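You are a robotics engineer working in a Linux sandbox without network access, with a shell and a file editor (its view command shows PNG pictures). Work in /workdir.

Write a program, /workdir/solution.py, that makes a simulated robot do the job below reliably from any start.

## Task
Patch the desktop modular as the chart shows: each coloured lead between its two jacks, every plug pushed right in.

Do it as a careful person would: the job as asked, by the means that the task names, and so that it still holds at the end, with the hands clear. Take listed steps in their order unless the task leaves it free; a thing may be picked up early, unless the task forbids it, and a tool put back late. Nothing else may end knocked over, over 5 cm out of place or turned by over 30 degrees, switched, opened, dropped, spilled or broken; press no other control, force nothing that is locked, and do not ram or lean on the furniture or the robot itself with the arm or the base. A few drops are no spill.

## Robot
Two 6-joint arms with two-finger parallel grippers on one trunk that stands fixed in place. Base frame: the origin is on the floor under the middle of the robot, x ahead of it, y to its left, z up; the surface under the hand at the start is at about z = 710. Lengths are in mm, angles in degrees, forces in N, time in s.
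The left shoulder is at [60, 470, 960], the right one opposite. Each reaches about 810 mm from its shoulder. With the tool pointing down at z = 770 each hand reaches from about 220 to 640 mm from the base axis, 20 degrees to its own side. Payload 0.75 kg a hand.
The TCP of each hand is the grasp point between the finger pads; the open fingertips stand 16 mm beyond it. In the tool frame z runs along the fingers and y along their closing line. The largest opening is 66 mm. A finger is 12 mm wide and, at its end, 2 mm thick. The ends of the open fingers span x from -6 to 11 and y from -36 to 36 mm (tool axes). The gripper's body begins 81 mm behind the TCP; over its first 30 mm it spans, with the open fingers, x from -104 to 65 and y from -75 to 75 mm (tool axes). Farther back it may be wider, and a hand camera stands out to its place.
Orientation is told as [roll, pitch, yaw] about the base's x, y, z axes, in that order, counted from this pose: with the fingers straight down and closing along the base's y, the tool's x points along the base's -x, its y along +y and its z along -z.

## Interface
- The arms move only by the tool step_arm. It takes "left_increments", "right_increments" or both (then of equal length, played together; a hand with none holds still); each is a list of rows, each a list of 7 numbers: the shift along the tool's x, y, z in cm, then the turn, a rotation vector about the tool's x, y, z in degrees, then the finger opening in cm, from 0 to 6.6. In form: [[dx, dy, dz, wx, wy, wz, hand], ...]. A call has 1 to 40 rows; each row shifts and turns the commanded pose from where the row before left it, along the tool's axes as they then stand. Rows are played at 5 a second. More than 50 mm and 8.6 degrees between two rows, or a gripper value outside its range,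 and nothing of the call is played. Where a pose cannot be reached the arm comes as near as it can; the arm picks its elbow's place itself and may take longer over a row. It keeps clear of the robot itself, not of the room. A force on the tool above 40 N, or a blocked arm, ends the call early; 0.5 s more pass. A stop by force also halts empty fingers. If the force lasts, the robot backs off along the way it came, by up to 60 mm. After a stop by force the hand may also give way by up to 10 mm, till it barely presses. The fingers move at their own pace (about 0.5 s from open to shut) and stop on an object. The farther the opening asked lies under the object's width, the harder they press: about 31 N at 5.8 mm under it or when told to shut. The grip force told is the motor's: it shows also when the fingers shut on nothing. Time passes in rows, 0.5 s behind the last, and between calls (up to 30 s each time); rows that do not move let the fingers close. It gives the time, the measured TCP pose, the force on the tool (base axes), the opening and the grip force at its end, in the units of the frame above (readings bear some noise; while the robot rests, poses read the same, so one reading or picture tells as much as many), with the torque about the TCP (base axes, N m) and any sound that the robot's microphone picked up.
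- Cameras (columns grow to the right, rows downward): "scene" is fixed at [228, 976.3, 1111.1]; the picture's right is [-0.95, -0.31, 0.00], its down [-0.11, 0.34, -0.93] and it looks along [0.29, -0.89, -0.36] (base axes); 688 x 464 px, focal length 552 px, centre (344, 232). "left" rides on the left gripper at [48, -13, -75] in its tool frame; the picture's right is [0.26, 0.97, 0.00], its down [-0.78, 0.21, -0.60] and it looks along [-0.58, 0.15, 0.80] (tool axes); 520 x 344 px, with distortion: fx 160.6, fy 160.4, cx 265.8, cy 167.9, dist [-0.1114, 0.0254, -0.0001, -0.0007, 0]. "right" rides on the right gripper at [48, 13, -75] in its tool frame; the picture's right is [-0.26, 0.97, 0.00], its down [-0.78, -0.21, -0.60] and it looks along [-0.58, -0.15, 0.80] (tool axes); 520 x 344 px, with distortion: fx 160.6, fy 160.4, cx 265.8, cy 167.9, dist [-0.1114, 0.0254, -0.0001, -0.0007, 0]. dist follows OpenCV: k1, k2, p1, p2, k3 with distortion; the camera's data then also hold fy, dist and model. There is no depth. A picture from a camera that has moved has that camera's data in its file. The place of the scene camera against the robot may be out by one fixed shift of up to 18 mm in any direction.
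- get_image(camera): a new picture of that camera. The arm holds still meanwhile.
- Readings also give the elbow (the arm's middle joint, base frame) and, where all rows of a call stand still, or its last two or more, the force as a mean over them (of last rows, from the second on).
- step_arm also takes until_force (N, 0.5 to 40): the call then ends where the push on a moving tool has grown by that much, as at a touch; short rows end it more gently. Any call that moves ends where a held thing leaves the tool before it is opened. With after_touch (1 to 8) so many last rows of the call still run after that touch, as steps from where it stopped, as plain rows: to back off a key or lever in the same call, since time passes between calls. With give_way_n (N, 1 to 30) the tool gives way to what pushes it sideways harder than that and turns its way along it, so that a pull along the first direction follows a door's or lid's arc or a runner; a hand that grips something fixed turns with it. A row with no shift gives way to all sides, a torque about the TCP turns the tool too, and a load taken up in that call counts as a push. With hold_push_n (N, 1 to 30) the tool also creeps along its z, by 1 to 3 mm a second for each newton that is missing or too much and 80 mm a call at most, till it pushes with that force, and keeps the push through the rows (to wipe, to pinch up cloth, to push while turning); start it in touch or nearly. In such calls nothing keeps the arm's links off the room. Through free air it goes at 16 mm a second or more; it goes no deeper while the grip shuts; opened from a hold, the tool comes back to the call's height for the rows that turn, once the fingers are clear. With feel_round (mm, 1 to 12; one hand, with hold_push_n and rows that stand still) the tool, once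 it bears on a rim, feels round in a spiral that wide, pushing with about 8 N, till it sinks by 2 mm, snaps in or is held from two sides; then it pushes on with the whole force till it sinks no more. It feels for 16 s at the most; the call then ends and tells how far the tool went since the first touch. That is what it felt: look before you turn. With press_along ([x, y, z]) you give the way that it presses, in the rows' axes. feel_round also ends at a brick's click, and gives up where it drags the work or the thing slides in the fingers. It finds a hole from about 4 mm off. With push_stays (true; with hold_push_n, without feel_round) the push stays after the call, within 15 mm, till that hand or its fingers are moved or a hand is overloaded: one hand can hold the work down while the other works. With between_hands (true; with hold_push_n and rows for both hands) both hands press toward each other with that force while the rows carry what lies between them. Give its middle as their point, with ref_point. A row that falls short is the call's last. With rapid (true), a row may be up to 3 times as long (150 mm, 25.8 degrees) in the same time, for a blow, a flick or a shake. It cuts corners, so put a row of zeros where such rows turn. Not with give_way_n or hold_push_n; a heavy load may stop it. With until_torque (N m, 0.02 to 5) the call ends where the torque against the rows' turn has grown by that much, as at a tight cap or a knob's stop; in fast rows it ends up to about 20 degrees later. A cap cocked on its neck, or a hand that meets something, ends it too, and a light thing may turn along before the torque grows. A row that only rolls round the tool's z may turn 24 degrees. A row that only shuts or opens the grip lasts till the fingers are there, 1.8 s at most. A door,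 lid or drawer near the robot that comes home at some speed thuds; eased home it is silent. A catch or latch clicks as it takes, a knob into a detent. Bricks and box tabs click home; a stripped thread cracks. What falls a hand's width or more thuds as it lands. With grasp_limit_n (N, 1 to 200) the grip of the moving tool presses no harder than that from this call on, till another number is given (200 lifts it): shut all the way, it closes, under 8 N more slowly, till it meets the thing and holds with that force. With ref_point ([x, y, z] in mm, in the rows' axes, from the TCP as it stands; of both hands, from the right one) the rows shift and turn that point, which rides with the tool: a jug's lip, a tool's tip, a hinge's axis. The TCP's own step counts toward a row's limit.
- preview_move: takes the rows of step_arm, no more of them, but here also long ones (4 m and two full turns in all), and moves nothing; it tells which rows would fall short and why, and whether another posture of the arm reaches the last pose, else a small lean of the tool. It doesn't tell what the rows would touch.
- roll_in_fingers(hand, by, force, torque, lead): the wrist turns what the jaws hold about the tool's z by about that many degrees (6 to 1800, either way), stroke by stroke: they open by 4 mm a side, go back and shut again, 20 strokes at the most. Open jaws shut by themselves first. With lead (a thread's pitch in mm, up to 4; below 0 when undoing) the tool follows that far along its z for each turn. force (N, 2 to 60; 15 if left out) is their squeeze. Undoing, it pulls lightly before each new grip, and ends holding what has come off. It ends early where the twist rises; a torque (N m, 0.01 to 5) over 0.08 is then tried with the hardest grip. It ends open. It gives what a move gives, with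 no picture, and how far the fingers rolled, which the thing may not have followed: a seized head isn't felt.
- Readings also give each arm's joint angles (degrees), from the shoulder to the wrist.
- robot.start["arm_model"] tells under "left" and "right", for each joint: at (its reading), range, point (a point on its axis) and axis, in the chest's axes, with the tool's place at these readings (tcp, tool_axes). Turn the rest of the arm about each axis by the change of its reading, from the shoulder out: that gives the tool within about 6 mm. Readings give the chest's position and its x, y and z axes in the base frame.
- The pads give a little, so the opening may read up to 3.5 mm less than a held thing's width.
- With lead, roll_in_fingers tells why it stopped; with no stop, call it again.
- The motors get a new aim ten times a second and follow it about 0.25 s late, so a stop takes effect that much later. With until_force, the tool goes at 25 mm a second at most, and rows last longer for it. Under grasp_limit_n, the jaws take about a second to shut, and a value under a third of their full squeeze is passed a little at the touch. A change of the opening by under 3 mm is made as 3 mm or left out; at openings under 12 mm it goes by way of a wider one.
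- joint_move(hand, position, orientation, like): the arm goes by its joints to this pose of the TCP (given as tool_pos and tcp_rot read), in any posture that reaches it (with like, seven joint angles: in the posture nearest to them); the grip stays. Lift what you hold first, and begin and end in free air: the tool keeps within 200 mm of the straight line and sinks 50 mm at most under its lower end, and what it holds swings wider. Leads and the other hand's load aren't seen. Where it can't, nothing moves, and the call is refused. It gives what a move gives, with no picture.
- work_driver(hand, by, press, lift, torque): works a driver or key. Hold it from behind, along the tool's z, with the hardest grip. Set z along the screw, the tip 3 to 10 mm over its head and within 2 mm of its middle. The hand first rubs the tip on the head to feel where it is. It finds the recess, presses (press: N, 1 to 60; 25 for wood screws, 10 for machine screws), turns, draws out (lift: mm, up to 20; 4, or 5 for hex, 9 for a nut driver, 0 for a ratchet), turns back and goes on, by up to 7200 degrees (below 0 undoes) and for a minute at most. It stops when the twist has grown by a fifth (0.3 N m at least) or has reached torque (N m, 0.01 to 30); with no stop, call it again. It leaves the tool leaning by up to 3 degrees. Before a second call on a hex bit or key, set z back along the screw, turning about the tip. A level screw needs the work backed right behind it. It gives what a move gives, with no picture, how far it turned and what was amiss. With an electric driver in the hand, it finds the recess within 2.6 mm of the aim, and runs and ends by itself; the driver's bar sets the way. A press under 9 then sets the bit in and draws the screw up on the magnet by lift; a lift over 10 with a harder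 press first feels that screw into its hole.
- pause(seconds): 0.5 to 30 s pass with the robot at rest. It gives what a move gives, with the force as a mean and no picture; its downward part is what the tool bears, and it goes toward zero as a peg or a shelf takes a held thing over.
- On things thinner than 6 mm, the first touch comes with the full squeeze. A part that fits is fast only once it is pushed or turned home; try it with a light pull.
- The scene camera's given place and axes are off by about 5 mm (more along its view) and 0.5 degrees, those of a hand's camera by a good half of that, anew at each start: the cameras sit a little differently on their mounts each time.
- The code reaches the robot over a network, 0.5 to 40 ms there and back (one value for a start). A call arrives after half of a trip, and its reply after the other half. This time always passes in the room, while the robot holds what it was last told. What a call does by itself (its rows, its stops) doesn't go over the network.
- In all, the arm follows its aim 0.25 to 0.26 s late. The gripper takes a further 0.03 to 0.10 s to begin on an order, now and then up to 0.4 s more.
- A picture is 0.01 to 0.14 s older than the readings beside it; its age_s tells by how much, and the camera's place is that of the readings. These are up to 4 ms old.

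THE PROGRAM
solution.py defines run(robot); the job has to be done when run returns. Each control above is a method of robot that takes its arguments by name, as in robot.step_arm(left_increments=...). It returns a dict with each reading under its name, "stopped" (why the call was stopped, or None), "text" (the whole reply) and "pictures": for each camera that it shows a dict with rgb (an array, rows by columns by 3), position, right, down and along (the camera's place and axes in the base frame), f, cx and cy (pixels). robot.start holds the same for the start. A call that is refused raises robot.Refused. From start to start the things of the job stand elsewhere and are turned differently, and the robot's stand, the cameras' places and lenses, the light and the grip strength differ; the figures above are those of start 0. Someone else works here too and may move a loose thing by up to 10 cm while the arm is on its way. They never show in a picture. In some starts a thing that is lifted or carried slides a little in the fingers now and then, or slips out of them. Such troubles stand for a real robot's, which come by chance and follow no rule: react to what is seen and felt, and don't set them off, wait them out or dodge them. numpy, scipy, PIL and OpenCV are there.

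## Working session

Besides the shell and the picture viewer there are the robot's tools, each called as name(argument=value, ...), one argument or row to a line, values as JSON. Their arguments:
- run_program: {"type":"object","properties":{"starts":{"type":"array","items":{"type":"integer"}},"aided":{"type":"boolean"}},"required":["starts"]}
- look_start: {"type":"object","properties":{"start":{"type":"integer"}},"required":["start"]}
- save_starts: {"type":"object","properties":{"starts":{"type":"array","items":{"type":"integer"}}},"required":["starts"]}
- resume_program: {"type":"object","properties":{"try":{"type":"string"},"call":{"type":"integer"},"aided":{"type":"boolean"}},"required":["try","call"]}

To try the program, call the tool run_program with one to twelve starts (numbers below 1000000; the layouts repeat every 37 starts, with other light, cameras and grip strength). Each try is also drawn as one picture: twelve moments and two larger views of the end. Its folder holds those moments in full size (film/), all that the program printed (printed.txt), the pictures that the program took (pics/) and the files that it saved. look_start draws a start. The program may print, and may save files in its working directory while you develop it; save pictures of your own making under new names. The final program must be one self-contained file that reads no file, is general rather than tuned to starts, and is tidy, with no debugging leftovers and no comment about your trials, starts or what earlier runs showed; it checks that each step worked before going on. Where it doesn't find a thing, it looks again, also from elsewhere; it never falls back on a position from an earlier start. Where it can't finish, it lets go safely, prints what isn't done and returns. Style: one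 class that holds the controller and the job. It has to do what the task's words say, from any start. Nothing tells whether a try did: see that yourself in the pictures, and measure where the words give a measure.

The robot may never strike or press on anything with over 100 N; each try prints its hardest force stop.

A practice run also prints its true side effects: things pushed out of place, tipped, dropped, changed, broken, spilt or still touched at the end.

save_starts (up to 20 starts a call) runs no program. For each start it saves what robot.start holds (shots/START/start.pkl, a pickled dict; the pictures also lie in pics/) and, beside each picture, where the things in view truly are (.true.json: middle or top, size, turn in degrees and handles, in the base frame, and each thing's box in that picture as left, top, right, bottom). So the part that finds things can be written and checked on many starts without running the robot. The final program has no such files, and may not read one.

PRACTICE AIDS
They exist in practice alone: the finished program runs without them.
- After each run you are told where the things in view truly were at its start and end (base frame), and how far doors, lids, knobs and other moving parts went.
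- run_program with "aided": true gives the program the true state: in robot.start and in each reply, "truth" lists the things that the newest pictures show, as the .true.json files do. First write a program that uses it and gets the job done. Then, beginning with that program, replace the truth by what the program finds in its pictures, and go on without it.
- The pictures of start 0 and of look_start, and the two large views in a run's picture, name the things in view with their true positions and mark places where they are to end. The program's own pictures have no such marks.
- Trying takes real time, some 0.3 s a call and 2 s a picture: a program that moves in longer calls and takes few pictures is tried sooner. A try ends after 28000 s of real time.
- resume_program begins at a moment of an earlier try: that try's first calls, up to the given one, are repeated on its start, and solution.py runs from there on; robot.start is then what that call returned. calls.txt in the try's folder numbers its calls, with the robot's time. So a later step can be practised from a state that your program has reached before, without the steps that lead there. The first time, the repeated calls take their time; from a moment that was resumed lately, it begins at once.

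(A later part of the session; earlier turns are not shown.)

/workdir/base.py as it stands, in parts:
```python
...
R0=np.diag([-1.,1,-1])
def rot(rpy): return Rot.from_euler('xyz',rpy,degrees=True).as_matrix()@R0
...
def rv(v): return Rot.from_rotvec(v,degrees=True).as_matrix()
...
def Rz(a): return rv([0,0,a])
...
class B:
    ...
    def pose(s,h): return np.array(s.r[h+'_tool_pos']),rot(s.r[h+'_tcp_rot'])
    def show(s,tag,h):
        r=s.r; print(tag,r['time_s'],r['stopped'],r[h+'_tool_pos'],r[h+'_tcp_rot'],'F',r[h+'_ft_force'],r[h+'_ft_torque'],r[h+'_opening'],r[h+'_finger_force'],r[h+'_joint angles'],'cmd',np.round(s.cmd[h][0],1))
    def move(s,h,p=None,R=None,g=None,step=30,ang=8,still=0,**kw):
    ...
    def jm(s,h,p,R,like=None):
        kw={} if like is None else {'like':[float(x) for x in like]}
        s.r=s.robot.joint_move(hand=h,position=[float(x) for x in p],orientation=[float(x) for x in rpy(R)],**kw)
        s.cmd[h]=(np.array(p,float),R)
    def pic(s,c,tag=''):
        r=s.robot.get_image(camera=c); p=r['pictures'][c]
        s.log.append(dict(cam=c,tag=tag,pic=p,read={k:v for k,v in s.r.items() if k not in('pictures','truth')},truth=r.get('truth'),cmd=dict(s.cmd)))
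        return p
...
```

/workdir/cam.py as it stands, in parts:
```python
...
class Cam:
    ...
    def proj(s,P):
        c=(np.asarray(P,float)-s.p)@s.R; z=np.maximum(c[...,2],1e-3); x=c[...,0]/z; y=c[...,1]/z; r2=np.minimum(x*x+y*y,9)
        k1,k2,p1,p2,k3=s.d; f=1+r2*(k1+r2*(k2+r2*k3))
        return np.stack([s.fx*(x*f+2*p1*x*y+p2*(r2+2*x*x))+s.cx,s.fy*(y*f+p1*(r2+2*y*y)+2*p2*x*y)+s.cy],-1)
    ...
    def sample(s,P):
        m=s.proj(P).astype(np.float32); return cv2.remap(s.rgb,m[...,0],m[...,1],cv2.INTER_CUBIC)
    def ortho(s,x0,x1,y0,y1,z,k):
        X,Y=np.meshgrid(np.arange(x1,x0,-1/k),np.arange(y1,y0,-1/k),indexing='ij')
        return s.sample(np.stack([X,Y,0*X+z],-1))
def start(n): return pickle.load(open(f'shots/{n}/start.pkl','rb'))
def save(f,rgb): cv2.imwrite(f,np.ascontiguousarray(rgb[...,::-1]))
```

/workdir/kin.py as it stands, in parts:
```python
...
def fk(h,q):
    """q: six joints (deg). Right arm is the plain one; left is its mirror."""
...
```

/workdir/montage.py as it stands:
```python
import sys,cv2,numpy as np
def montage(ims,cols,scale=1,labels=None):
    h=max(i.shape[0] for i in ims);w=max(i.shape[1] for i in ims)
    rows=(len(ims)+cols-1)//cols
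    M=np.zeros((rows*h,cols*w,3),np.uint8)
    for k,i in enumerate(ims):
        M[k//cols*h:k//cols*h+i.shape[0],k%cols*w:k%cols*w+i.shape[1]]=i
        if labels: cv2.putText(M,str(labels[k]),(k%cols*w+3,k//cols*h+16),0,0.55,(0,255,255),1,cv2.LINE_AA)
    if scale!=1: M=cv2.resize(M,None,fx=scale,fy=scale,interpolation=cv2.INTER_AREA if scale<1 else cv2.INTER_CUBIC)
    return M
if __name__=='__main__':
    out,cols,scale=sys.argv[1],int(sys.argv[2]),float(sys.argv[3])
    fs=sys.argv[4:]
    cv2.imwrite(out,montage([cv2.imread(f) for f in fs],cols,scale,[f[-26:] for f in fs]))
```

View /workdir/v/a.png

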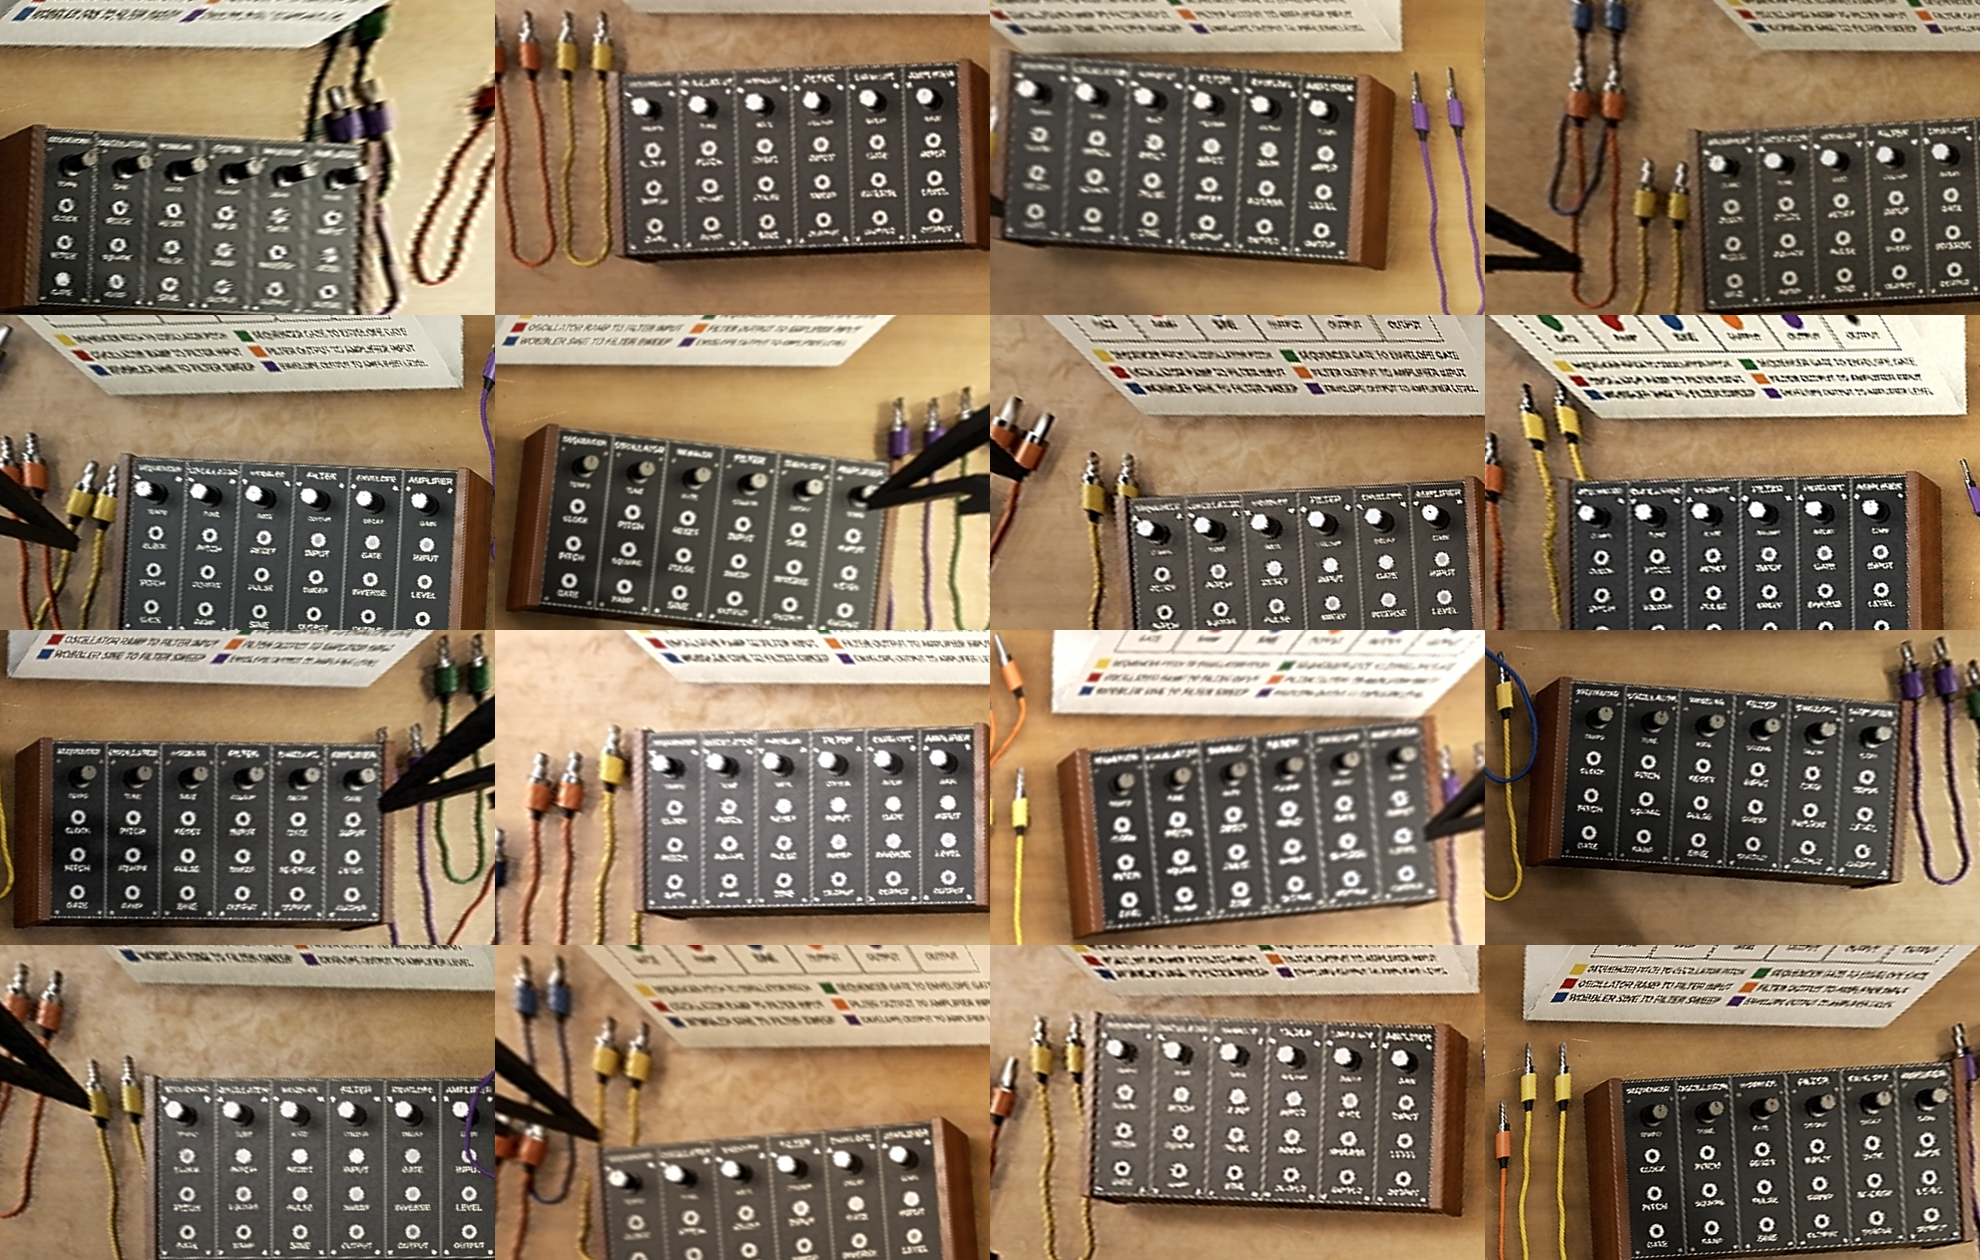

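View /workdir/v/b.png

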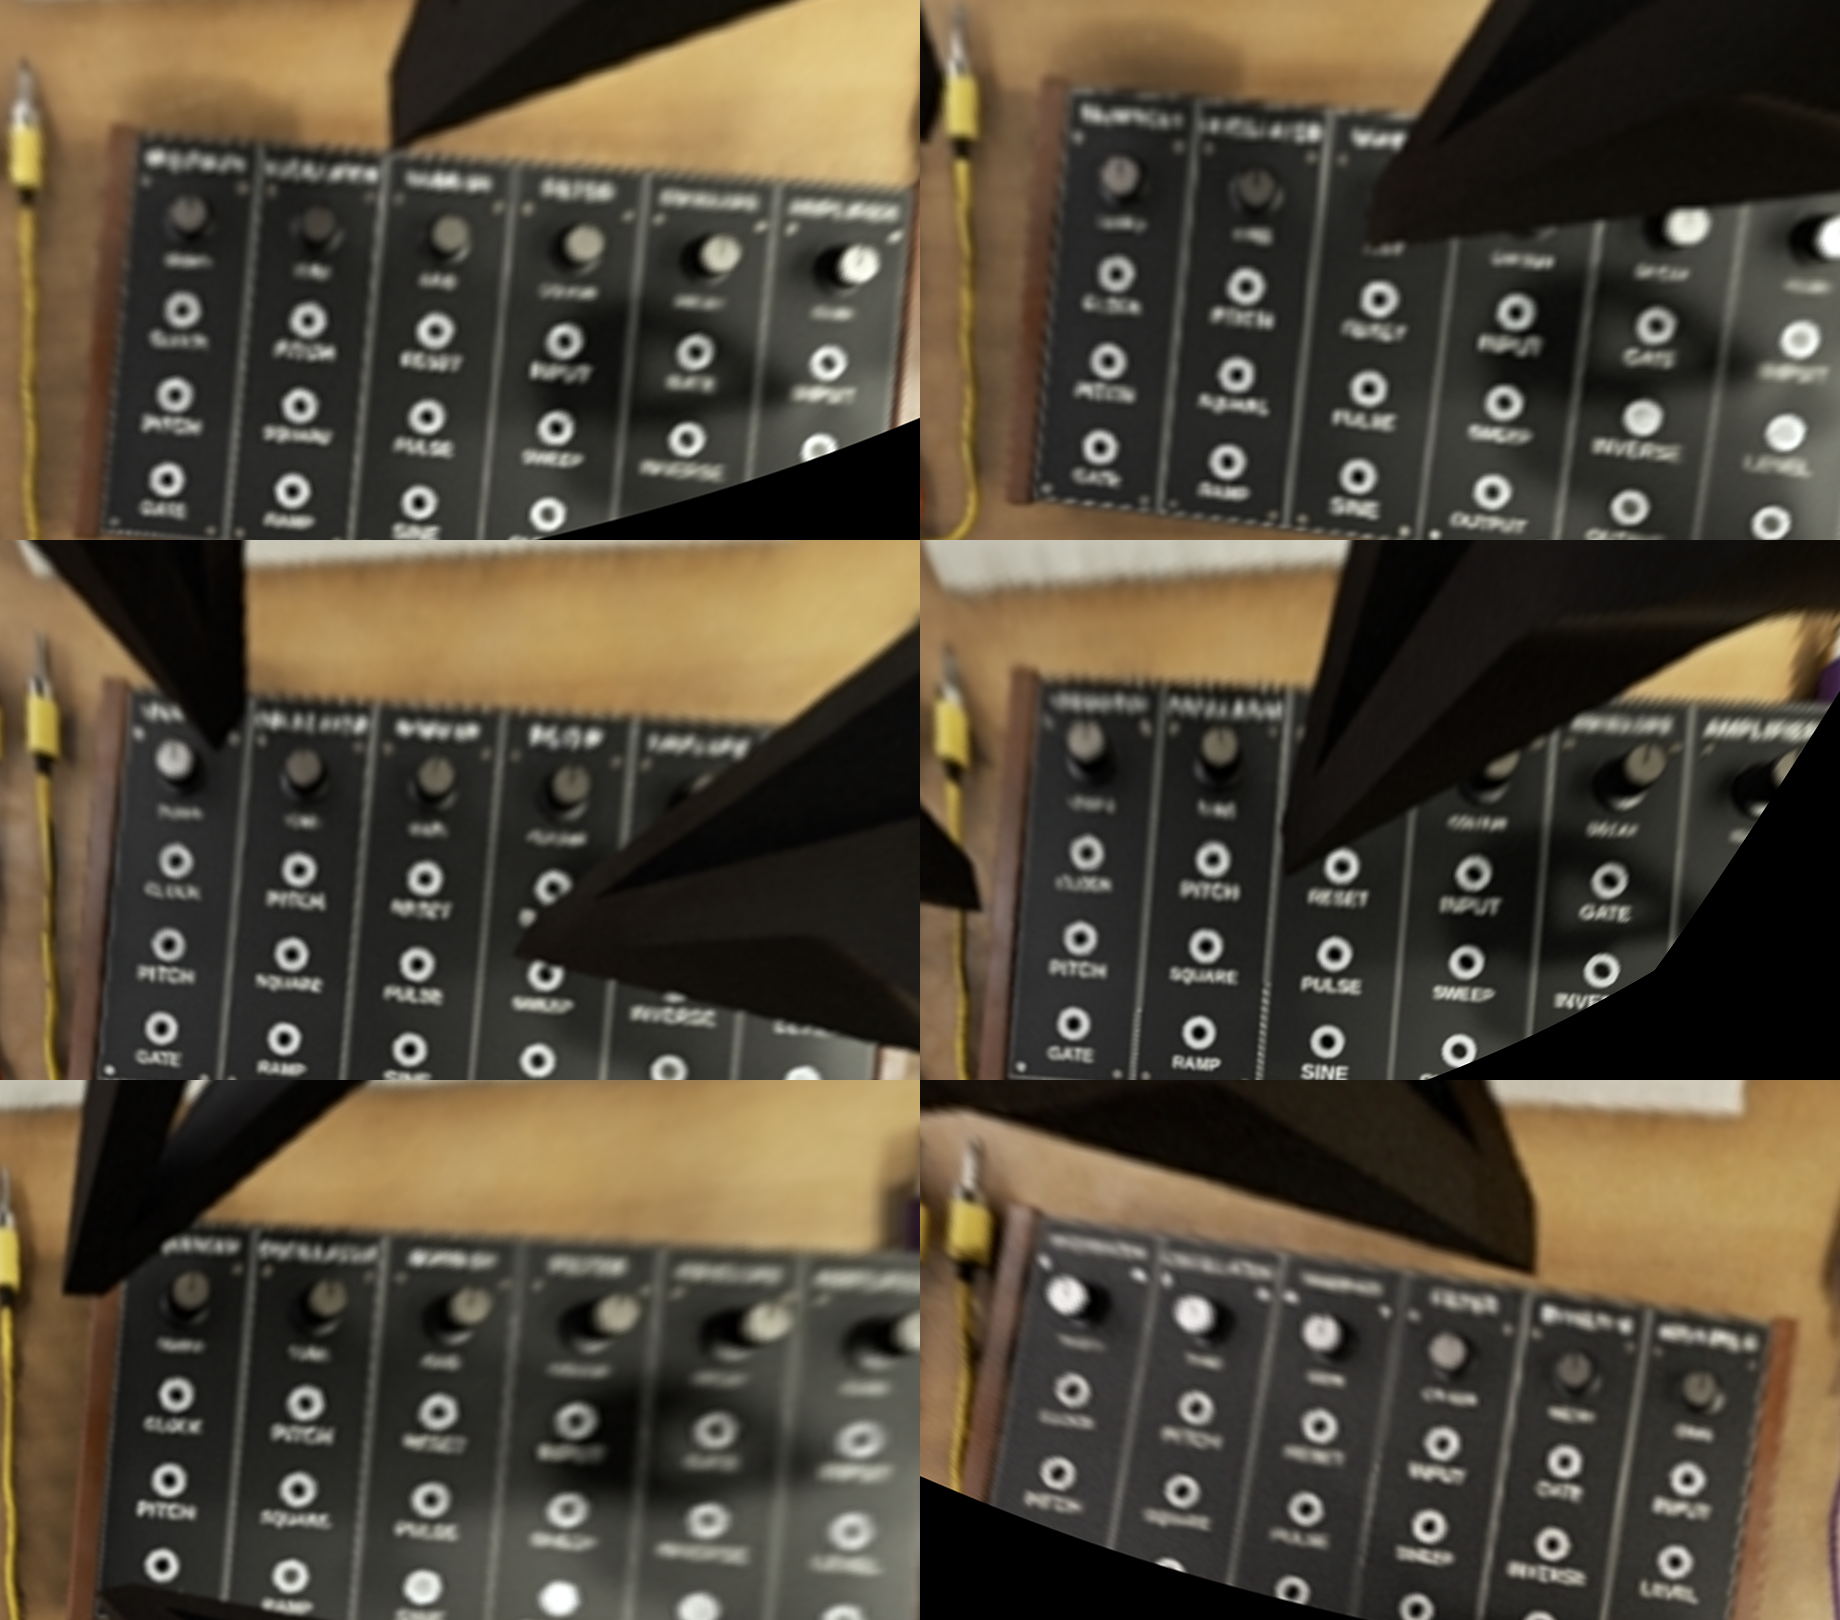

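```bash
cd /workdir; cat > rings.py <<'E'
from cam import *
from scipy.optimize import least_squares
from scipy import ndimage as ndi
def ring_score(g,k=1.0):
    """g: gray ortho, k px/mm"""
    g=np.log(g.astype(np.float32)+25); gs=cv2.GaussianBlur(g,(0,0),0.8*k)
    def sh(dx,dy): return cv2.warpAffine(gs,np.float32([[1,0,-dx],[0,1,-dy]]),gs.shape[::-1],borderMode=cv2.BORDER_REPLICATE)
    D=np.array([sh(5.5*k*np.cos(a),5.5*k*np.sin(a))-sh(10.5*k*np.cos(a),10.5*k*np.sin(a)) for a in np.arange(12)*np.pi/6])
    D.sort(axis=0)
    return D[:4].mean(0),D.mean(0)
def find_rings(c,z,box=(280,650,-300,380),thr=0.2):
    x0,x1,y0,y1=box
    o=c.ortho(x0,x1,y0,y1,z,1); g=o.mean(2)
    lo,me=ring_score(g)
    pk=(me==ndi.maximum_filter(me,9))&(lo>thr)
    out=[]
    for i,j in zip(*np.nonzero(pk)):
        if 0<i<g.shape[0]-1 and 0<j<g.shape[1]-1:
            di=0.5*(me[i-1,j]-me[i+1,j])/(me[i-1,j]-2*me[i,j]+me[i+1,j]); dj=0.5*(me[i,j-1]-me[i,j+1])/(me[i,j-1]-2*me[i,j]+me[i,j+1])
            out.append([x1-i-di,y1-j-dj,z,lo[i,j]])
    return np.array(out).reshape(-1,4)
def grid(cx,cy,yaw,z,a=60,b=40):
    G=np.array([[(1-r)*b,(2.5-c)*a,0] for c in range(6) for r in range(3)])
    return G@Rz(yaw).T+[cx,cy,z]
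E
python3 - <<'E'
from rings import *
import json
from scipy.spatial import cKDTree
# scene cameras: correct the pose with the true boxes of plugs, then fit the grid
res=[]
for n in range(37):
    c=Cam(start(n)['pictures']['scene']); T=json.load(open(f'shots/{n}/pics/000_scene.true.json'))['things']
    P=find_rings(c,750)
    if len(P)<14: continue
    t=cKDTree(P[:,:2]); best=(0,)
    for p in P:
        for yaw in range(-10,11,2):
            for k in range(18):
                G=grid(0,0,yaw,750,61,41); G=G-G[k]+p[:3]; d,i=t.query(G[:,:2]); s=np.sum(np.exp(-d**2/50))
                if s>best[0]: best=(s,G,yaw)
    d,i=t.query(best[1][:,:2]); ok=d<8
    if ok.sum()<15: continue
    f=lambda v:(grid(v[0],v[1],v[2],750,v[3],v[4])[ok,:2]-P[i[ok],:2]).ravel()
    r=least_squares(f,[*best[1].mean(0)[:2],best[2],60,40],loss='soft_l1')
    print(n,ok.sum(),np.round(r.x,2),'ratio %.3f'%(r.x[3]/r.x[4]),'rms %.2f'%np.std(r.fun),'cam z',c.p[2],'z for 60: %.1f'%(c.p[2]-(c.p[2]-750)*60/r.x[3]))
E
```

```text
0 15 [401.87  93.07  -2.8   58.33  40.45] ratio 1.442 rms 0.33 cam z 1111.1 z for 60: 739.6
2 15 [410.58 -69.39   4.05  61.07  41.77] ratio 1.462 rms 0.13 cam z 1326.4 z for 60: 760.1
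4 18 [426.76 -95.32   1.78  61.52  41.89] ratio 1.469 rms 0.31 cam z 2135.0 z for 60: 784.3
5 18 [475.6  -36.41   2.06  62.08  41.81] ratio 1.485 rms 0.13 cam z 1630.5 z for 60: 779.5
7 18 [475.64  82.71  -3.75  63.29  42.47] ratio 1.490 rms 0.33 cam z 1442.3 z for 60: 786.0
8 18 [ 416.23 -132.73    2.96   60.71   41.12] ratio 1.476 rms 0.21 cam z 1443.3 z for 60: 758.1
9 18 [388.73 -26.58  -2.6   59.81  40.8 ] ratio 1.466 rms 0.34 cam z 1340.5 z for 60: 748.1
10 18 [408.81  65.75  -6.17  61.15  41.27] ratio 1.482 rms 0.12 cam z 1404.7 z for 60: 762.3
11 18 [356.17 -54.78   3.12  61.75  41.87] ratio 1.475 rms 0.28 cam z 1370.2 z for 60: 767.6
13 18 [370.25   9.95   1.14  61.59  41.6 ] ratio 1.481 rms 0.14 cam z 1406.1 z for 60: 767.0
14 18 [427.61  67.37  -0.53  60.56  41.24] ratio 1.468 rms 0.09 cam z 1387.4 z for 60: 755.9
17 18 [442.31 -56.89   0.94  60.28  41.08] ratio 1.467 rms 0.33 cam z 1337.8 z for 60: 752.7
18 17 [417.85   7.44  -0.9   61.69  41.52] ratio 1.486 rms 0.15 cam z 1482.9 z for 60: 770.0
19 16 [410.38  11.88   1.1   61.44  41.54] ratio 1.479 rms 0.15 cam z 1407.2 z for 60: 765.4
20 18 [435.34   0.48   5.39  61.51  41.7 ] ratio 1.475 rms 0.18 cam z 1483.3 z for 60: 768.0
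21 17 [409.78  41.41   2.23  61.63  41.72] ratio 1.477 rms 0.29 cam z 1811.2 z for 60: 778.0
22 18 [484.48  36.15  -3.88  60.44  41.12] ratio 1.470 rms 0.17 cam z 1375.5 z for 60: 754.5
23 18 [ 4.014e+02 -6.932e+01  1.000e-01  6.216e+01  4.190e+01] ratio 1.484 rms 0.10 cam z 1378.1 z for 60: 771.8
25 18 [342.01 -18.5    4.9   60.93  41.11] ratio 1.482 rms 0.13 cam z 1332.5 z for 60: 758.9
26 18 [388.11 104.83   3.42  61.3   41.27] ratio 1.485 rms 0.13 cam z 1416.2 z for 60: 764.1
28 18 [394.55  47.43  -2.08  61.66  41.71] ratio 1.478 rms 0.08 cam z 1822.4 z for 60: 778.9
29 18 [ 442.99 -101.55    4.88   61.42   41.85] ratio 1.468 rms 0.15 cam z 1737.2 z for 60: 772.8
30 18 [381.37  27.96   2.55  61.93  41.94] ratio 1.477 rms 0.10 cam z 1780.2 z for 60: 782.2
31 18 [466.74  -9.17  -2.09  62.01  41.99] ratio 1.477 rms 0.20 cam z 1487.2 z for 60: 773.9
32 18 [411.59 -34.56   3.36  60.74  41.52] ratio 1.463 rms 0.13 cam z 1405.0 z for 60: 757.9
33 18 [ 4.7958e+02 -7.1550e+01 -1.7000e-01  6.2690e+01  4.2130e+01] ratio 1.488 rms 0.28 cam z 1523.3 z for 60: 783.2
34 18 [450.27   3.72  -4.23  61.4   41.51] ratio 1.479 rms 0.12 cam z 1515.8 z for 60: 767.4
35 18 [386.26 -55.71   0.89  60.12  41.26] ratio 1.457 rms 0.17 cam z 1172.9 z for 60: 750.8
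36 18 [463.88  19.4   -5.2   61.2   41.64] ratio 1.470 rms 0.20 cam z 1545.7 z for 60: 765.6
```

```bash
cd /workdir; cat > t_pnp.py <<'E'
from rings import *
from scipy.spatial import cKDTree
import sys
np.set_printoptions(suppress=True,linewidth=200)
def pnp(c,G,z):
    p0,Ra=c.p.copy(),c.R.copy()
    P=find_rings(c,z,thr=0.25)
    if len(P)<5: return None
    uv=c.proj(P[:,:3]); t=cKDTree(P[:,:2]); best=(0,)
    for dx in range(-20,21,4):
        for dy in range(-28,29,4):
            d,i=t.query(G[:,:2]+[dx,dy]); s=np.sum(np.exp(-d**2/80))
            if s>best[0]: best=(s,d,i)
    _,d,i=best; ok=d<12
    for it in range(3):
        if ok.sum()<6: c.p,c.R=p0,Ra; return None
        def f(v):
            c.p=p0+v[:3]; c.R=rv(v[3:])@Ra
            return (c.proj(G[ok])-uv[i[ok]]).ravel()
        r=least_squares(f,np.zeros(6),loss='soft_l1',f_scale=0.3); f(r.x)
        P=find_rings(c,z,thr=0.25); uv=c.proj(P[:,:3]); d,i=cKDTree(P[:,:2]).query(G[:,:2]); ok=d<3
    return r.x,ok.sum(),np.std(r.fun),G[ok],uv[i[ok]]
if __name__=='__main__':
    L=pickle.load(open('runs/004_start10/log.pkl','rb'))
    G=grid(413,55,-6.2,742,62,42)
    for l in L:
        if l['cam']=='scene': continue
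        c=Cam(l['pic']); p0,Ra=c.p.copy(),c.R.copy(); r=pnp(c,G,742)
        if r is None: continue
        h=l['cam']; tcp=np.array(l['read'][h+'_tool_pos']); Rt=rot(l['read'][h+'_tcp_rot'])
        tt=c.p+rv(r[0][3:])@(tcp-p0)
        print(h,np.delete(l['read'][h+'_joint angles'],2),'dcam',np.round(r[0][:3],1),'dtcp',np.round(tt-tcp,1),'rot',np.round(r[0][3:],2),'in tool',np.round(Rt.T@r[0][3:],2),r[1],'%.2f'%r[2])
E
python3 t_pnp.py
```

```text
left [37.4 24.5 66.6  0.1 89.1 37.5] dcam [18.1  8.1 -8.7] dtcp [15.8  9.2 -9.9] rot [ 1.6   1.97 -1.17] in tool [-1.61  1.96  1.17] 16 0.49
left [ 36.1  55.3  18.5   5.  117.9  25.3] dcam [  5.    5.6 -19.5] dtcp [  0.7  10.8 -20.5] rot [ 3.73  3.04 -0.38] in tool [-2.99  3.77 -0.23] 18 0.07
left [47.8 39.  61.9 -2.2 84.5 15.5] dcam [ 9.4  5.6 -6.9] dtcp [ 9.4  7.6 -7.1] rot [ 2.22 -0.07 -1.25] in tool [-2.01  1.07  1.15] 14 0.12
left [46.  24.6 95.1 -5.7 55.9 55.8] dcam [ 9.1  6.5 -8.1] dtcp [ 9.3  7.2 -7.7] rot [ 2.02  0.3  -1.76] in tool [-1.83  0.08  1.98] 14 0.14
left [26.5 23.  99.  17.6 61.8 53.8] dcam [ 4.9  3.8 -9.2] dtcp [ 4.4  4.9 -9. ] rot [ 1.26  0.91 -2.22] in tool [-2.07  0.15  1.74] 7 0.24
left [ 41.6  27.1  92.9 -18.   71.4 -32.1] dcam [12.2  4.7 -4.4] dtcp [11.6  7.7 -5.2] rot [ 2.43  0.19 -1.43] in tool [-0.68  2.26  1.56] 18 0.08
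left [ 28.1   9.2 112.4  22.   52.3 -99. ] dcam [ 9.9  1.2 -7.7] dtcp [ 6.6  3.3 -9.8] rot [ 1.8   0.57 -2.24] in tool [1.91 1.16 1.9 ] 13 0.09
left [39.5 14.9 82.2 -4.9 57.1  2.5] dcam [17.6  3.7 -2.8] dtcp [15.9  4.8 -6.1] rot [ 2.83  1.44 -0.98] in tool [-0.71  2.8   1.65] 8 0.81
right [42.4 33.8 51.   0.4 95.  42.2] dcam [ 8.   2.5 -1.8] dtcp [10.4  3.3 -0.3] rot [-0.68 -1.58  2.  ] in tool [ 0.69 -1.56 -2.01] 16 0.18
right [ 41.2  55.5  14.1   3.8 115.9  36.4] dcam [ 7.6  4.1 -2.5] dtcp [10.   4.6 -1.2] rot [-0.42 -1.6   1.51] in tool [ 0.76 -1.55 -1.42] 18 0.05
right [53.1 44.3 50.3 -5.7 87.  27.2] dcam [ 6.8  3.9 -1.4] dtcp [8.8 5.7 0.2] rot [-0.36 -1.73  2.33] in tool [ 1.04 -1.62 -2.2 ] 12 0.10
right [ 53.   28.3  88.7 -12.1  55.8  72.4] dcam [ 4.4  1.3 -0.8] dtcp [7.5 3.7 1.3] rot [-0.65 -1.78  2.96] in tool [-0.43 -1.72 -3.04] 11 0.07
right [ 35.   20.2 101.4  16.1  52.8  67.5] dcam [ 6.1 -3.8 -4.3] dtcp [ 9.2 -2.4 -3.7] rot [-0.02 -1.35  2.99] in tool [-0.29 -0.51 -3.23] 6 0.19
right [ 48.9  28.7  87.9 -18.9  73.5 -18.3] dcam [ 7.   7.  -1.1] dtcp [ 7.3  8.2 -0.7] rot [-0.5  -0.85  3.03] in tool [ 1.74 -0.39 -2.64] 16 0.10
right [ 39.9   7.6 114.6  16.4  41.1 -80.1] dcam [7.1 5.3 0.9] dtcp [4.9 4.9 0.2] rot [-0.61 -1.62  2.96] in tool [ 0.41  0.4  -3.39] 14 0.10
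right [ 48.5  14.6  81.4 -17.   55.8  21.8] dcam [ 4.1  2.7 -0.2] dtcp [4.5 5.1 2.6] rot [-1.08 -2.45  2.28] in tool [ 0.74 -1.77 -2.95] 6 0.04
right [ 47.9  28.8  97.3 -65.4   8.1  59.2] dcam [ 2.9  5.9 -0.6] dtcp [-0.1  9.8  0.4] rot [-0.94 -1.54  3.33] in tool [-1.36 -0.92 -3.41] 7 0.06
right [ 66.2  25.8 113.4 -79.7  50.3  88.9] dcam [3.4 5.5 1.2] dtcp [ 2.2 10.6  1.2] rot [-1.17 -0.26  3.37] in tool [-1.43 -1.55 -2.88] 8 0.10
```

```bash
cd /workdir
cat > exp2.py <<'E'
def run(robot):
    b=B(robot)
    b.pic('scene','bg')
    b.jm('left',[400,560,900],Rz(0)@R0); b.show('jm','left'); print(b.r['text'])
    for yaw in range(-120,121,30):
        b.move('left',[400,560,880],Rz(yaw+17)@R0,g=30,still=2); b.show('v','left'); b.pic('scene','grip')
    b.move('left',[400,560,900],R0,still=2)
    b.move('left',[680,560,900],R0,still=2); print(b.r['text']); b.show('far','left')
    b.move('left',[630,560,900],R0,still=2); b.show('far','left')
    b.jm('left',[400,400,900],R0); b.show('jm','left')
    b.move('left',still=2); b.show('still','left')
    for q in ([0,10,100,0,-20,0],[0,10,100,0,-30,0],[0,10,100,60,-30,-60],[10,10,100,60,30,60],[10,10,100,150,30,60]):
        p,R=fk('left',q); b.jm('left',p,R,np.insert(q,2,0)); b.show('jm','left')
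    b.save()
E
sed -e '/^from base/d' -e '/^if __name__/,$d' kin.py > kin_.py; cat base.py kin_.py exp2.py > solution.py; python3 -c "
from kin import *
for q in ([0,10,100,0,-20,0],[0,10,100,0,-30,0],[0,10,100,60,-30,-60],[10,10,100,60,30,60],[10,10,100,150,30,60]): print(fk('left',q)[0])"
```

```text
[ 652.34754123  470.         1142.49553393]
[ 649.3136495   470.         1177.17307501]
[ 632.23829385  556.47263657 1130.25892091]
[ 574.89700732  291.40314895 1036.43061273]
[ 627.18544747  319.29472895 1164.6024653 ]
```

run_program(
  starts=[0],
)

```text
start 0: the program ran to its end; ended at 40 s after 30 calls; force stops 0; side effects: none; picture: runs/005_start0/film.png
truly, at the start (base frame, mm): blue patch lead middle [465.0, 554.0, 713.0]; blue patch plug middle [608.0, 513.0, 717.0], turned -114.0 degrees; blue patch plug middle [591.0, 476.0, 717.0], turned -114.0 degrees; orange patch lead middle [545.0, 336.0, 713.0]; orange patch plug middle [674.0, 366.0, 717.0], turned -63.0 degrees; orange patch plug middle [692.0, 330.0, 717.0], turned -63.0 degrees; yellow patch lead middle [448.0, 278.0, 713.0]; yellow patch plug middle [580.0, 308.0, 717.0], turned -66.0 degrees; yellow patch plug middle [597.0, 272.0, 717.0], turned -65.0 degrees; purple patch lead middle [427.0, -234.0, 713.0]; purple patch plug middle [567.0, -187.0, 717.0], turned -79.0 degrees; purple patch plug middle [575.0, -226.0, 717.0], turned -79.0 degrees; green patch lead middle [550.0, -201.0, 715.0]; green patch plug middle [690.0, -226.0, 717.0], turned -101.0 degrees; red patch lead middle [461.0, -348.0, 713.0]; red patch plug middle [604.0, -385.0, 717.0], turned -112.0 degrees
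truly, at the end (base frame, mm): blue patch lead middle [465.0, 554.0, 713.0]; blue patch plug middle [608.0, 513.0, 717.0], turned -114.0 degrees; blue patch plug middle [591.0, 476.0, 717.0], turned -114.0 degrees; orange patch lead middle [545.0, 336.0, 713.0]; orange patch plug middle [674.0, 366.0, 717.0], turned -63.0 degrees; orange patch plug middle [692.0, 330.0, 717.0], turned -63.0 degrees; yellow patch lead middle [448.0, 278.0, 713.0]; yellow patch plug middle [580.0, 308.0, 717.0], turned -66.0 degrees; yellow patch plug middle [597.0, 272.0, 717.0], turned -65.0 degrees; purple patch lead middle [427.0, -234.0, 713.0]; purple patch plug middle [567.0, -187.0, 717.0], turned -79.0 degrees; purple patch plug middle [575.0, -226.0, 717.0], turned -79.0 degrees; green patch lead middle [550.0, -201.0, 715.0]; green patch plug middle [690.0, -226.0, 717.0], turned -101.0 degrees; red patch lead middle [461.0, -348.0, 713.0]; red patch plug middle [604.0, -385.0, 717.0], turned -112.0 degrees
 0.9]
left_ft_torque: [0.04, -0.19, 0.0]
left_opening: 30.1
left_finger_force: 0.0
left_joint angles: [-9.0, 64.7, 0.0, 14.3, -0.1, 102.1, -9.0]
left_elbow: [353.0, 515.7, 1034.9]
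left hand out of reach, approached as far as the arm can: row 9 (row 9: the arm is stretched; short by 9.0 mm and 0.0 degrees)
right_tool_pos: [333.0, -113.8, 1045.7]
right_tcp_rot: [-0.9, 0.7, 0.3]
right_ft_force: [-0.5, -0.2, 0.2]
right_ft_torque: [0.04, 0.04, 0.03]
right_opening: 66.1
right_finger_force: 0.0
right_joint angles: [52.5, 18.9, 0.0, 67.1, 0.1, 95.1, 52.1]
right_elbow: [152.9, -348.0, 1225.0]
left joints allow a turn about the tool's z of: [160.0, -180.0]
chest position: [-0.0, 0.1, 960.1]
chest axes: [[1.0, 0.0, 0.0], [0.0, 1.0, 0.0], [0.0, 0.0, 1.0]]
far 25.8 None [639.9, 562.4, 892.1] [0.0, 1.1, 0.1] F [-6.7, -1.2, 0.9] [0.04, -0.19, 0.0] 30.1 0.0 [-9.0, 64.7, 0.0, 14.3, -0.1, 102.1, -9.0] cmd [680. 560. 900.]
far 27.3 None [587.8, 557.4, 879.4] [-0.3, 2.6, 0.0] F [19.3, 3.7, -0.7] [-0.05, 0.3, -0.01] 30.1 0.1 [-9.4, 43.5, 0.0, 57.5, -0.1, 81.6, -9.3] cmd [630. 560. 900.]
jm 29.1 None [398.4, 401.5, 890.7] [0.6, 1.7, 0.1] F [9.7, -1.4, -1.7] [0.13, 0.27, -0.05] 30.1 0.1 [11.5, 7.3, 0.0, 114.8, -0.2, 59.7, 11.7] cmd [400. 400. 900.]
still 30.2 None [398.0, 401.6, 890.9] [0.5, 1.7, 0.1] F [8.3, 0.0, -1.6] [0.12, 0.21, -0.07] 30.1 0.1 [11.5, 7.2, 0.0, 114.9, -0.2, 59.7, 11.7] cmd [400. 400. 900.]
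solution.py:78: UserWarning: Gimbal lock detected. Setting third angle to zero since it is not possible to uniquely determine all angles.
  p,R=fk('left',q); b.jm('left',p,R,np.insert(q,2,0)); b.show('jm','left')
jm 32.5 None [651.7, 469.1, 1130.5] [3.5, -88.4, -3.6] F [-7.8, 0.9, 0.2] [0.1, 0.27, -0.04] 30.1 0.1 [0.1, 10.3, 0.0, 100.9, 0.3, -19.5, -0.5] cmd [ 652.3  470.  1142.5]
jm 33.3 None [649.9, 469.7, 1165.0] [-179.2, -81.7, 179.3] F [-7.0, -1.4, -0.4] [-0.05, 0.24, 0.02] 30.1 0.1 [0.1, 10.3, 0.0, 100.8, 0.5, -29.4, -0.4] cmd [ 649.3  470.  1177.2]
jm 35.2 None [632.4, 555.1, 1121.1] [53.0, -82.7, -27.9] F [-4.4, 0.2, -0.4] [0.2, -0.14, 0.22] 30.1 0.1 [0.0, 10.3, 0.0, 100.8, 59.5, -29.7, -59.6] cmd [ 632.2  556.5 1130.3]
jm 37.4 None [574.5, 293.6, 1028.8] [-48.4, 35.5, 76.9] F [-3.6, -1.3, 0.2] [0.2, -0.19, 0.19] 30.1 0.1 [9.9, 10.3, 0.0, 100.8, 60.2, 29.4, 59.3] cmd [ 574.9  291.4 1036.4]
jm 39.9 None [627.9, 320.0, 1154.9] [99.8, 58.1, -106.1] F [-6.2, 1.7, -0.8] [0.01, -0.24, -0.18] 30.1 0.1 [10.0, 10.3, 0.0, 100.6, 149.9, 29.8, 59.5] cmd [ 627.2  319.3 1164.6]
```

```bash
cd /workdir; grep -v '^left_\|^right_\|^chest' runs/005_start0/printed.txt | head -16 | cut -c1-250; python3 - <<'E'
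from cam import *
from montage import montage
L=pickle.load(open('runs/005_start0/log.pkl','rb'))
ims=[]
for l in L[1:]:
    c=Cam(l['pic']); tcp=np.array(l['read']['left_tool_pos'])
    v=tcp+[0,0,90]-c.p; v[2]=0; v/=np.linalg.norm(v); u=np.cross(v,[0,0,1])
    A,Z=np.meshgrid(np.arange(-130,130,0.5),np.arange(210,-30,-0.5))
    im=c.sample(tcp+A[...,None]*u+Z[...,None]*np.array([0,0,1]))
    im=(255*(im/255.)**0.5).astype(np.uint8)
    for a in range(-120,130,20): cv2.line(im,((a+130)*2,470),((a+130)*2,480),(255,0,0),1)
    for z in range(-20,210,20): cv2.line(im,(0,(210-z)*2),(10,(210-z)*2),(255,0,0),1); cv2.putText(im,str(z),(12,(210-z)*2+4),0,0.35,(255,0,0))
    cv2.drawMarker(im,(260,420),(0,255,0),0,8)
    ims.append(im)
save('v/a.png',montage(ims,3))
E
```

```text
jm 1.6 None [398.0, 558.5, 891.5] [-0.5, 1.5, 0.1] F [8.0, 1.9, -1.4] [-0.09, 0.15, 0.08] 66.1 0.2 [-14.7, 7.9, 0.0, 113.9, 0.1, 59.8, -14.7] cmd [400. 560. 900.]
time_s: 1.6
v 5.1 None [398.5, 559.2, 878.2] [-0.3, -0.1, -103.0] F [2.2, 0.0, 3.5] [-0.1, 0.29, 0.06] 30.1 0.1 [-14.7, 8.6, 0.0, 115.8, -0.1, 55.9, -117.8] cmd [400. 560. 880.]
v 6.8 None [398.0, 559.1, 877.7] [-0.4, 0.0, -73.3] F [-1.0, -0.8, 2.9] [-0.08, 0.15, -0.03] 30.1 0.0 [-14.7, 8.6, 0.0, 115.9, -0.1, 55.8, -88.0] cmd [400. 560. 880.]
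v 8.6 None [397.9, 559.0, 877.1] [-0.4, 0.3, -43.2] F [-3.4, -0.5, 2.3] [0.01, -0.08, -0.05] 30.1 0.0 [-14.7, 8.7, 0.0, 116.0, -0.1, 55.8, -58.0] cmd [400. 560. 880.]
v 10.3 None [396.9, 558.8, 877.0] [-0.3, 0.7, -13.4] F [-5.6, -1.3, 0.1] [0.09, -0.2, -0.02] 30.1 0.1 [-14.7, 8.8, 0.0, 115.9, -0.1, 56.2, -28.1] cmd [400. 560. 880.]
v 12.0 None [397.6, 559.1, 877.0] [0.1, 0.6, 16.7] F [-4.8, -1.8, 1.4] [0.09, -0.17, -0.06] 30.1 0.1 [-14.7, 8.8, 0.0, 115.9, -0.1, 56.0, 2.0] cmd [400. 560. 880.]
v 13.7 None [397.1, 559.0, 877.0] [0.5, 0.7, 46.7] F [-4.6, -1.5, 0.9] [0.09, -0.24, -0.04] 30.1 0.2 [-14.7, 8.8, 0.0, 115.9, -0.1, 56.2, 32.0] cmd [400. 560. 880.]
v 15.4 None [397.3, 559.1, 877.0] [0.7, 0.3, 76.9] F [-4.6, -1.4, 0.5] [0.1, -0.28, 0.0] 30.1 0.1 [-14.7, 8.8, 0.0, 115.8, -0.1, 56.1, 62.1] cmd [400. 560. 880.]
v 17.1 None [397.7, 559.2, 876.9] [0.7, -0.1, 106.9] F [-5.8, -1.2, 0.7] [0.02, -0.16, 0.02] 30.1 0.0 [-14.7, 8.8, 0.0, 115.8, -0.1, 56.0, 92.2] cmd [400. 560. 880.]
v 18.9 None [398.1, 559.3, 876.9] [0.5, -0.4, 136.9] F [-0.4, -0.1, 1.6] [0.04, -0.07, -0.07] 30.1 0.0 [-14.7, 8.9, 0.0, 115.8, -0.1, 55.9, 122.2] cmd [400. 560. 880.]
time_s: 25.8
left hand out of reach, approached as far as the arm can: row 9 (row 9: the arm is stretched; short by 9.0 mm and 0.0 degrees)
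left joints allow a turn about the tool's z of: [160.0, -180.0]
far 25.8 None [639.9, 562.4, 892.1] [0.0, 1.1, 0.1] F [-6.7, -1.2, 0.9] [0.04, -0.19, 0.0] 30.1 0.0 [-9.0, 64.7, 0.0, 14.3, -0.1, 102.1, -9.0] cmd [680. 560. 900.]
far 27.3 None [587.8, 557.4, 879.4] [-0.3, 2.6, 0.0] F [19.3, 3.7, -0.7] [-0.05, 0.3, -0.01] 30.1 0.1 [-9.4, 43.5, 0.0, 57.5, -0.1, 81.6, -9.3] cmd [630. 560. 900.]
```

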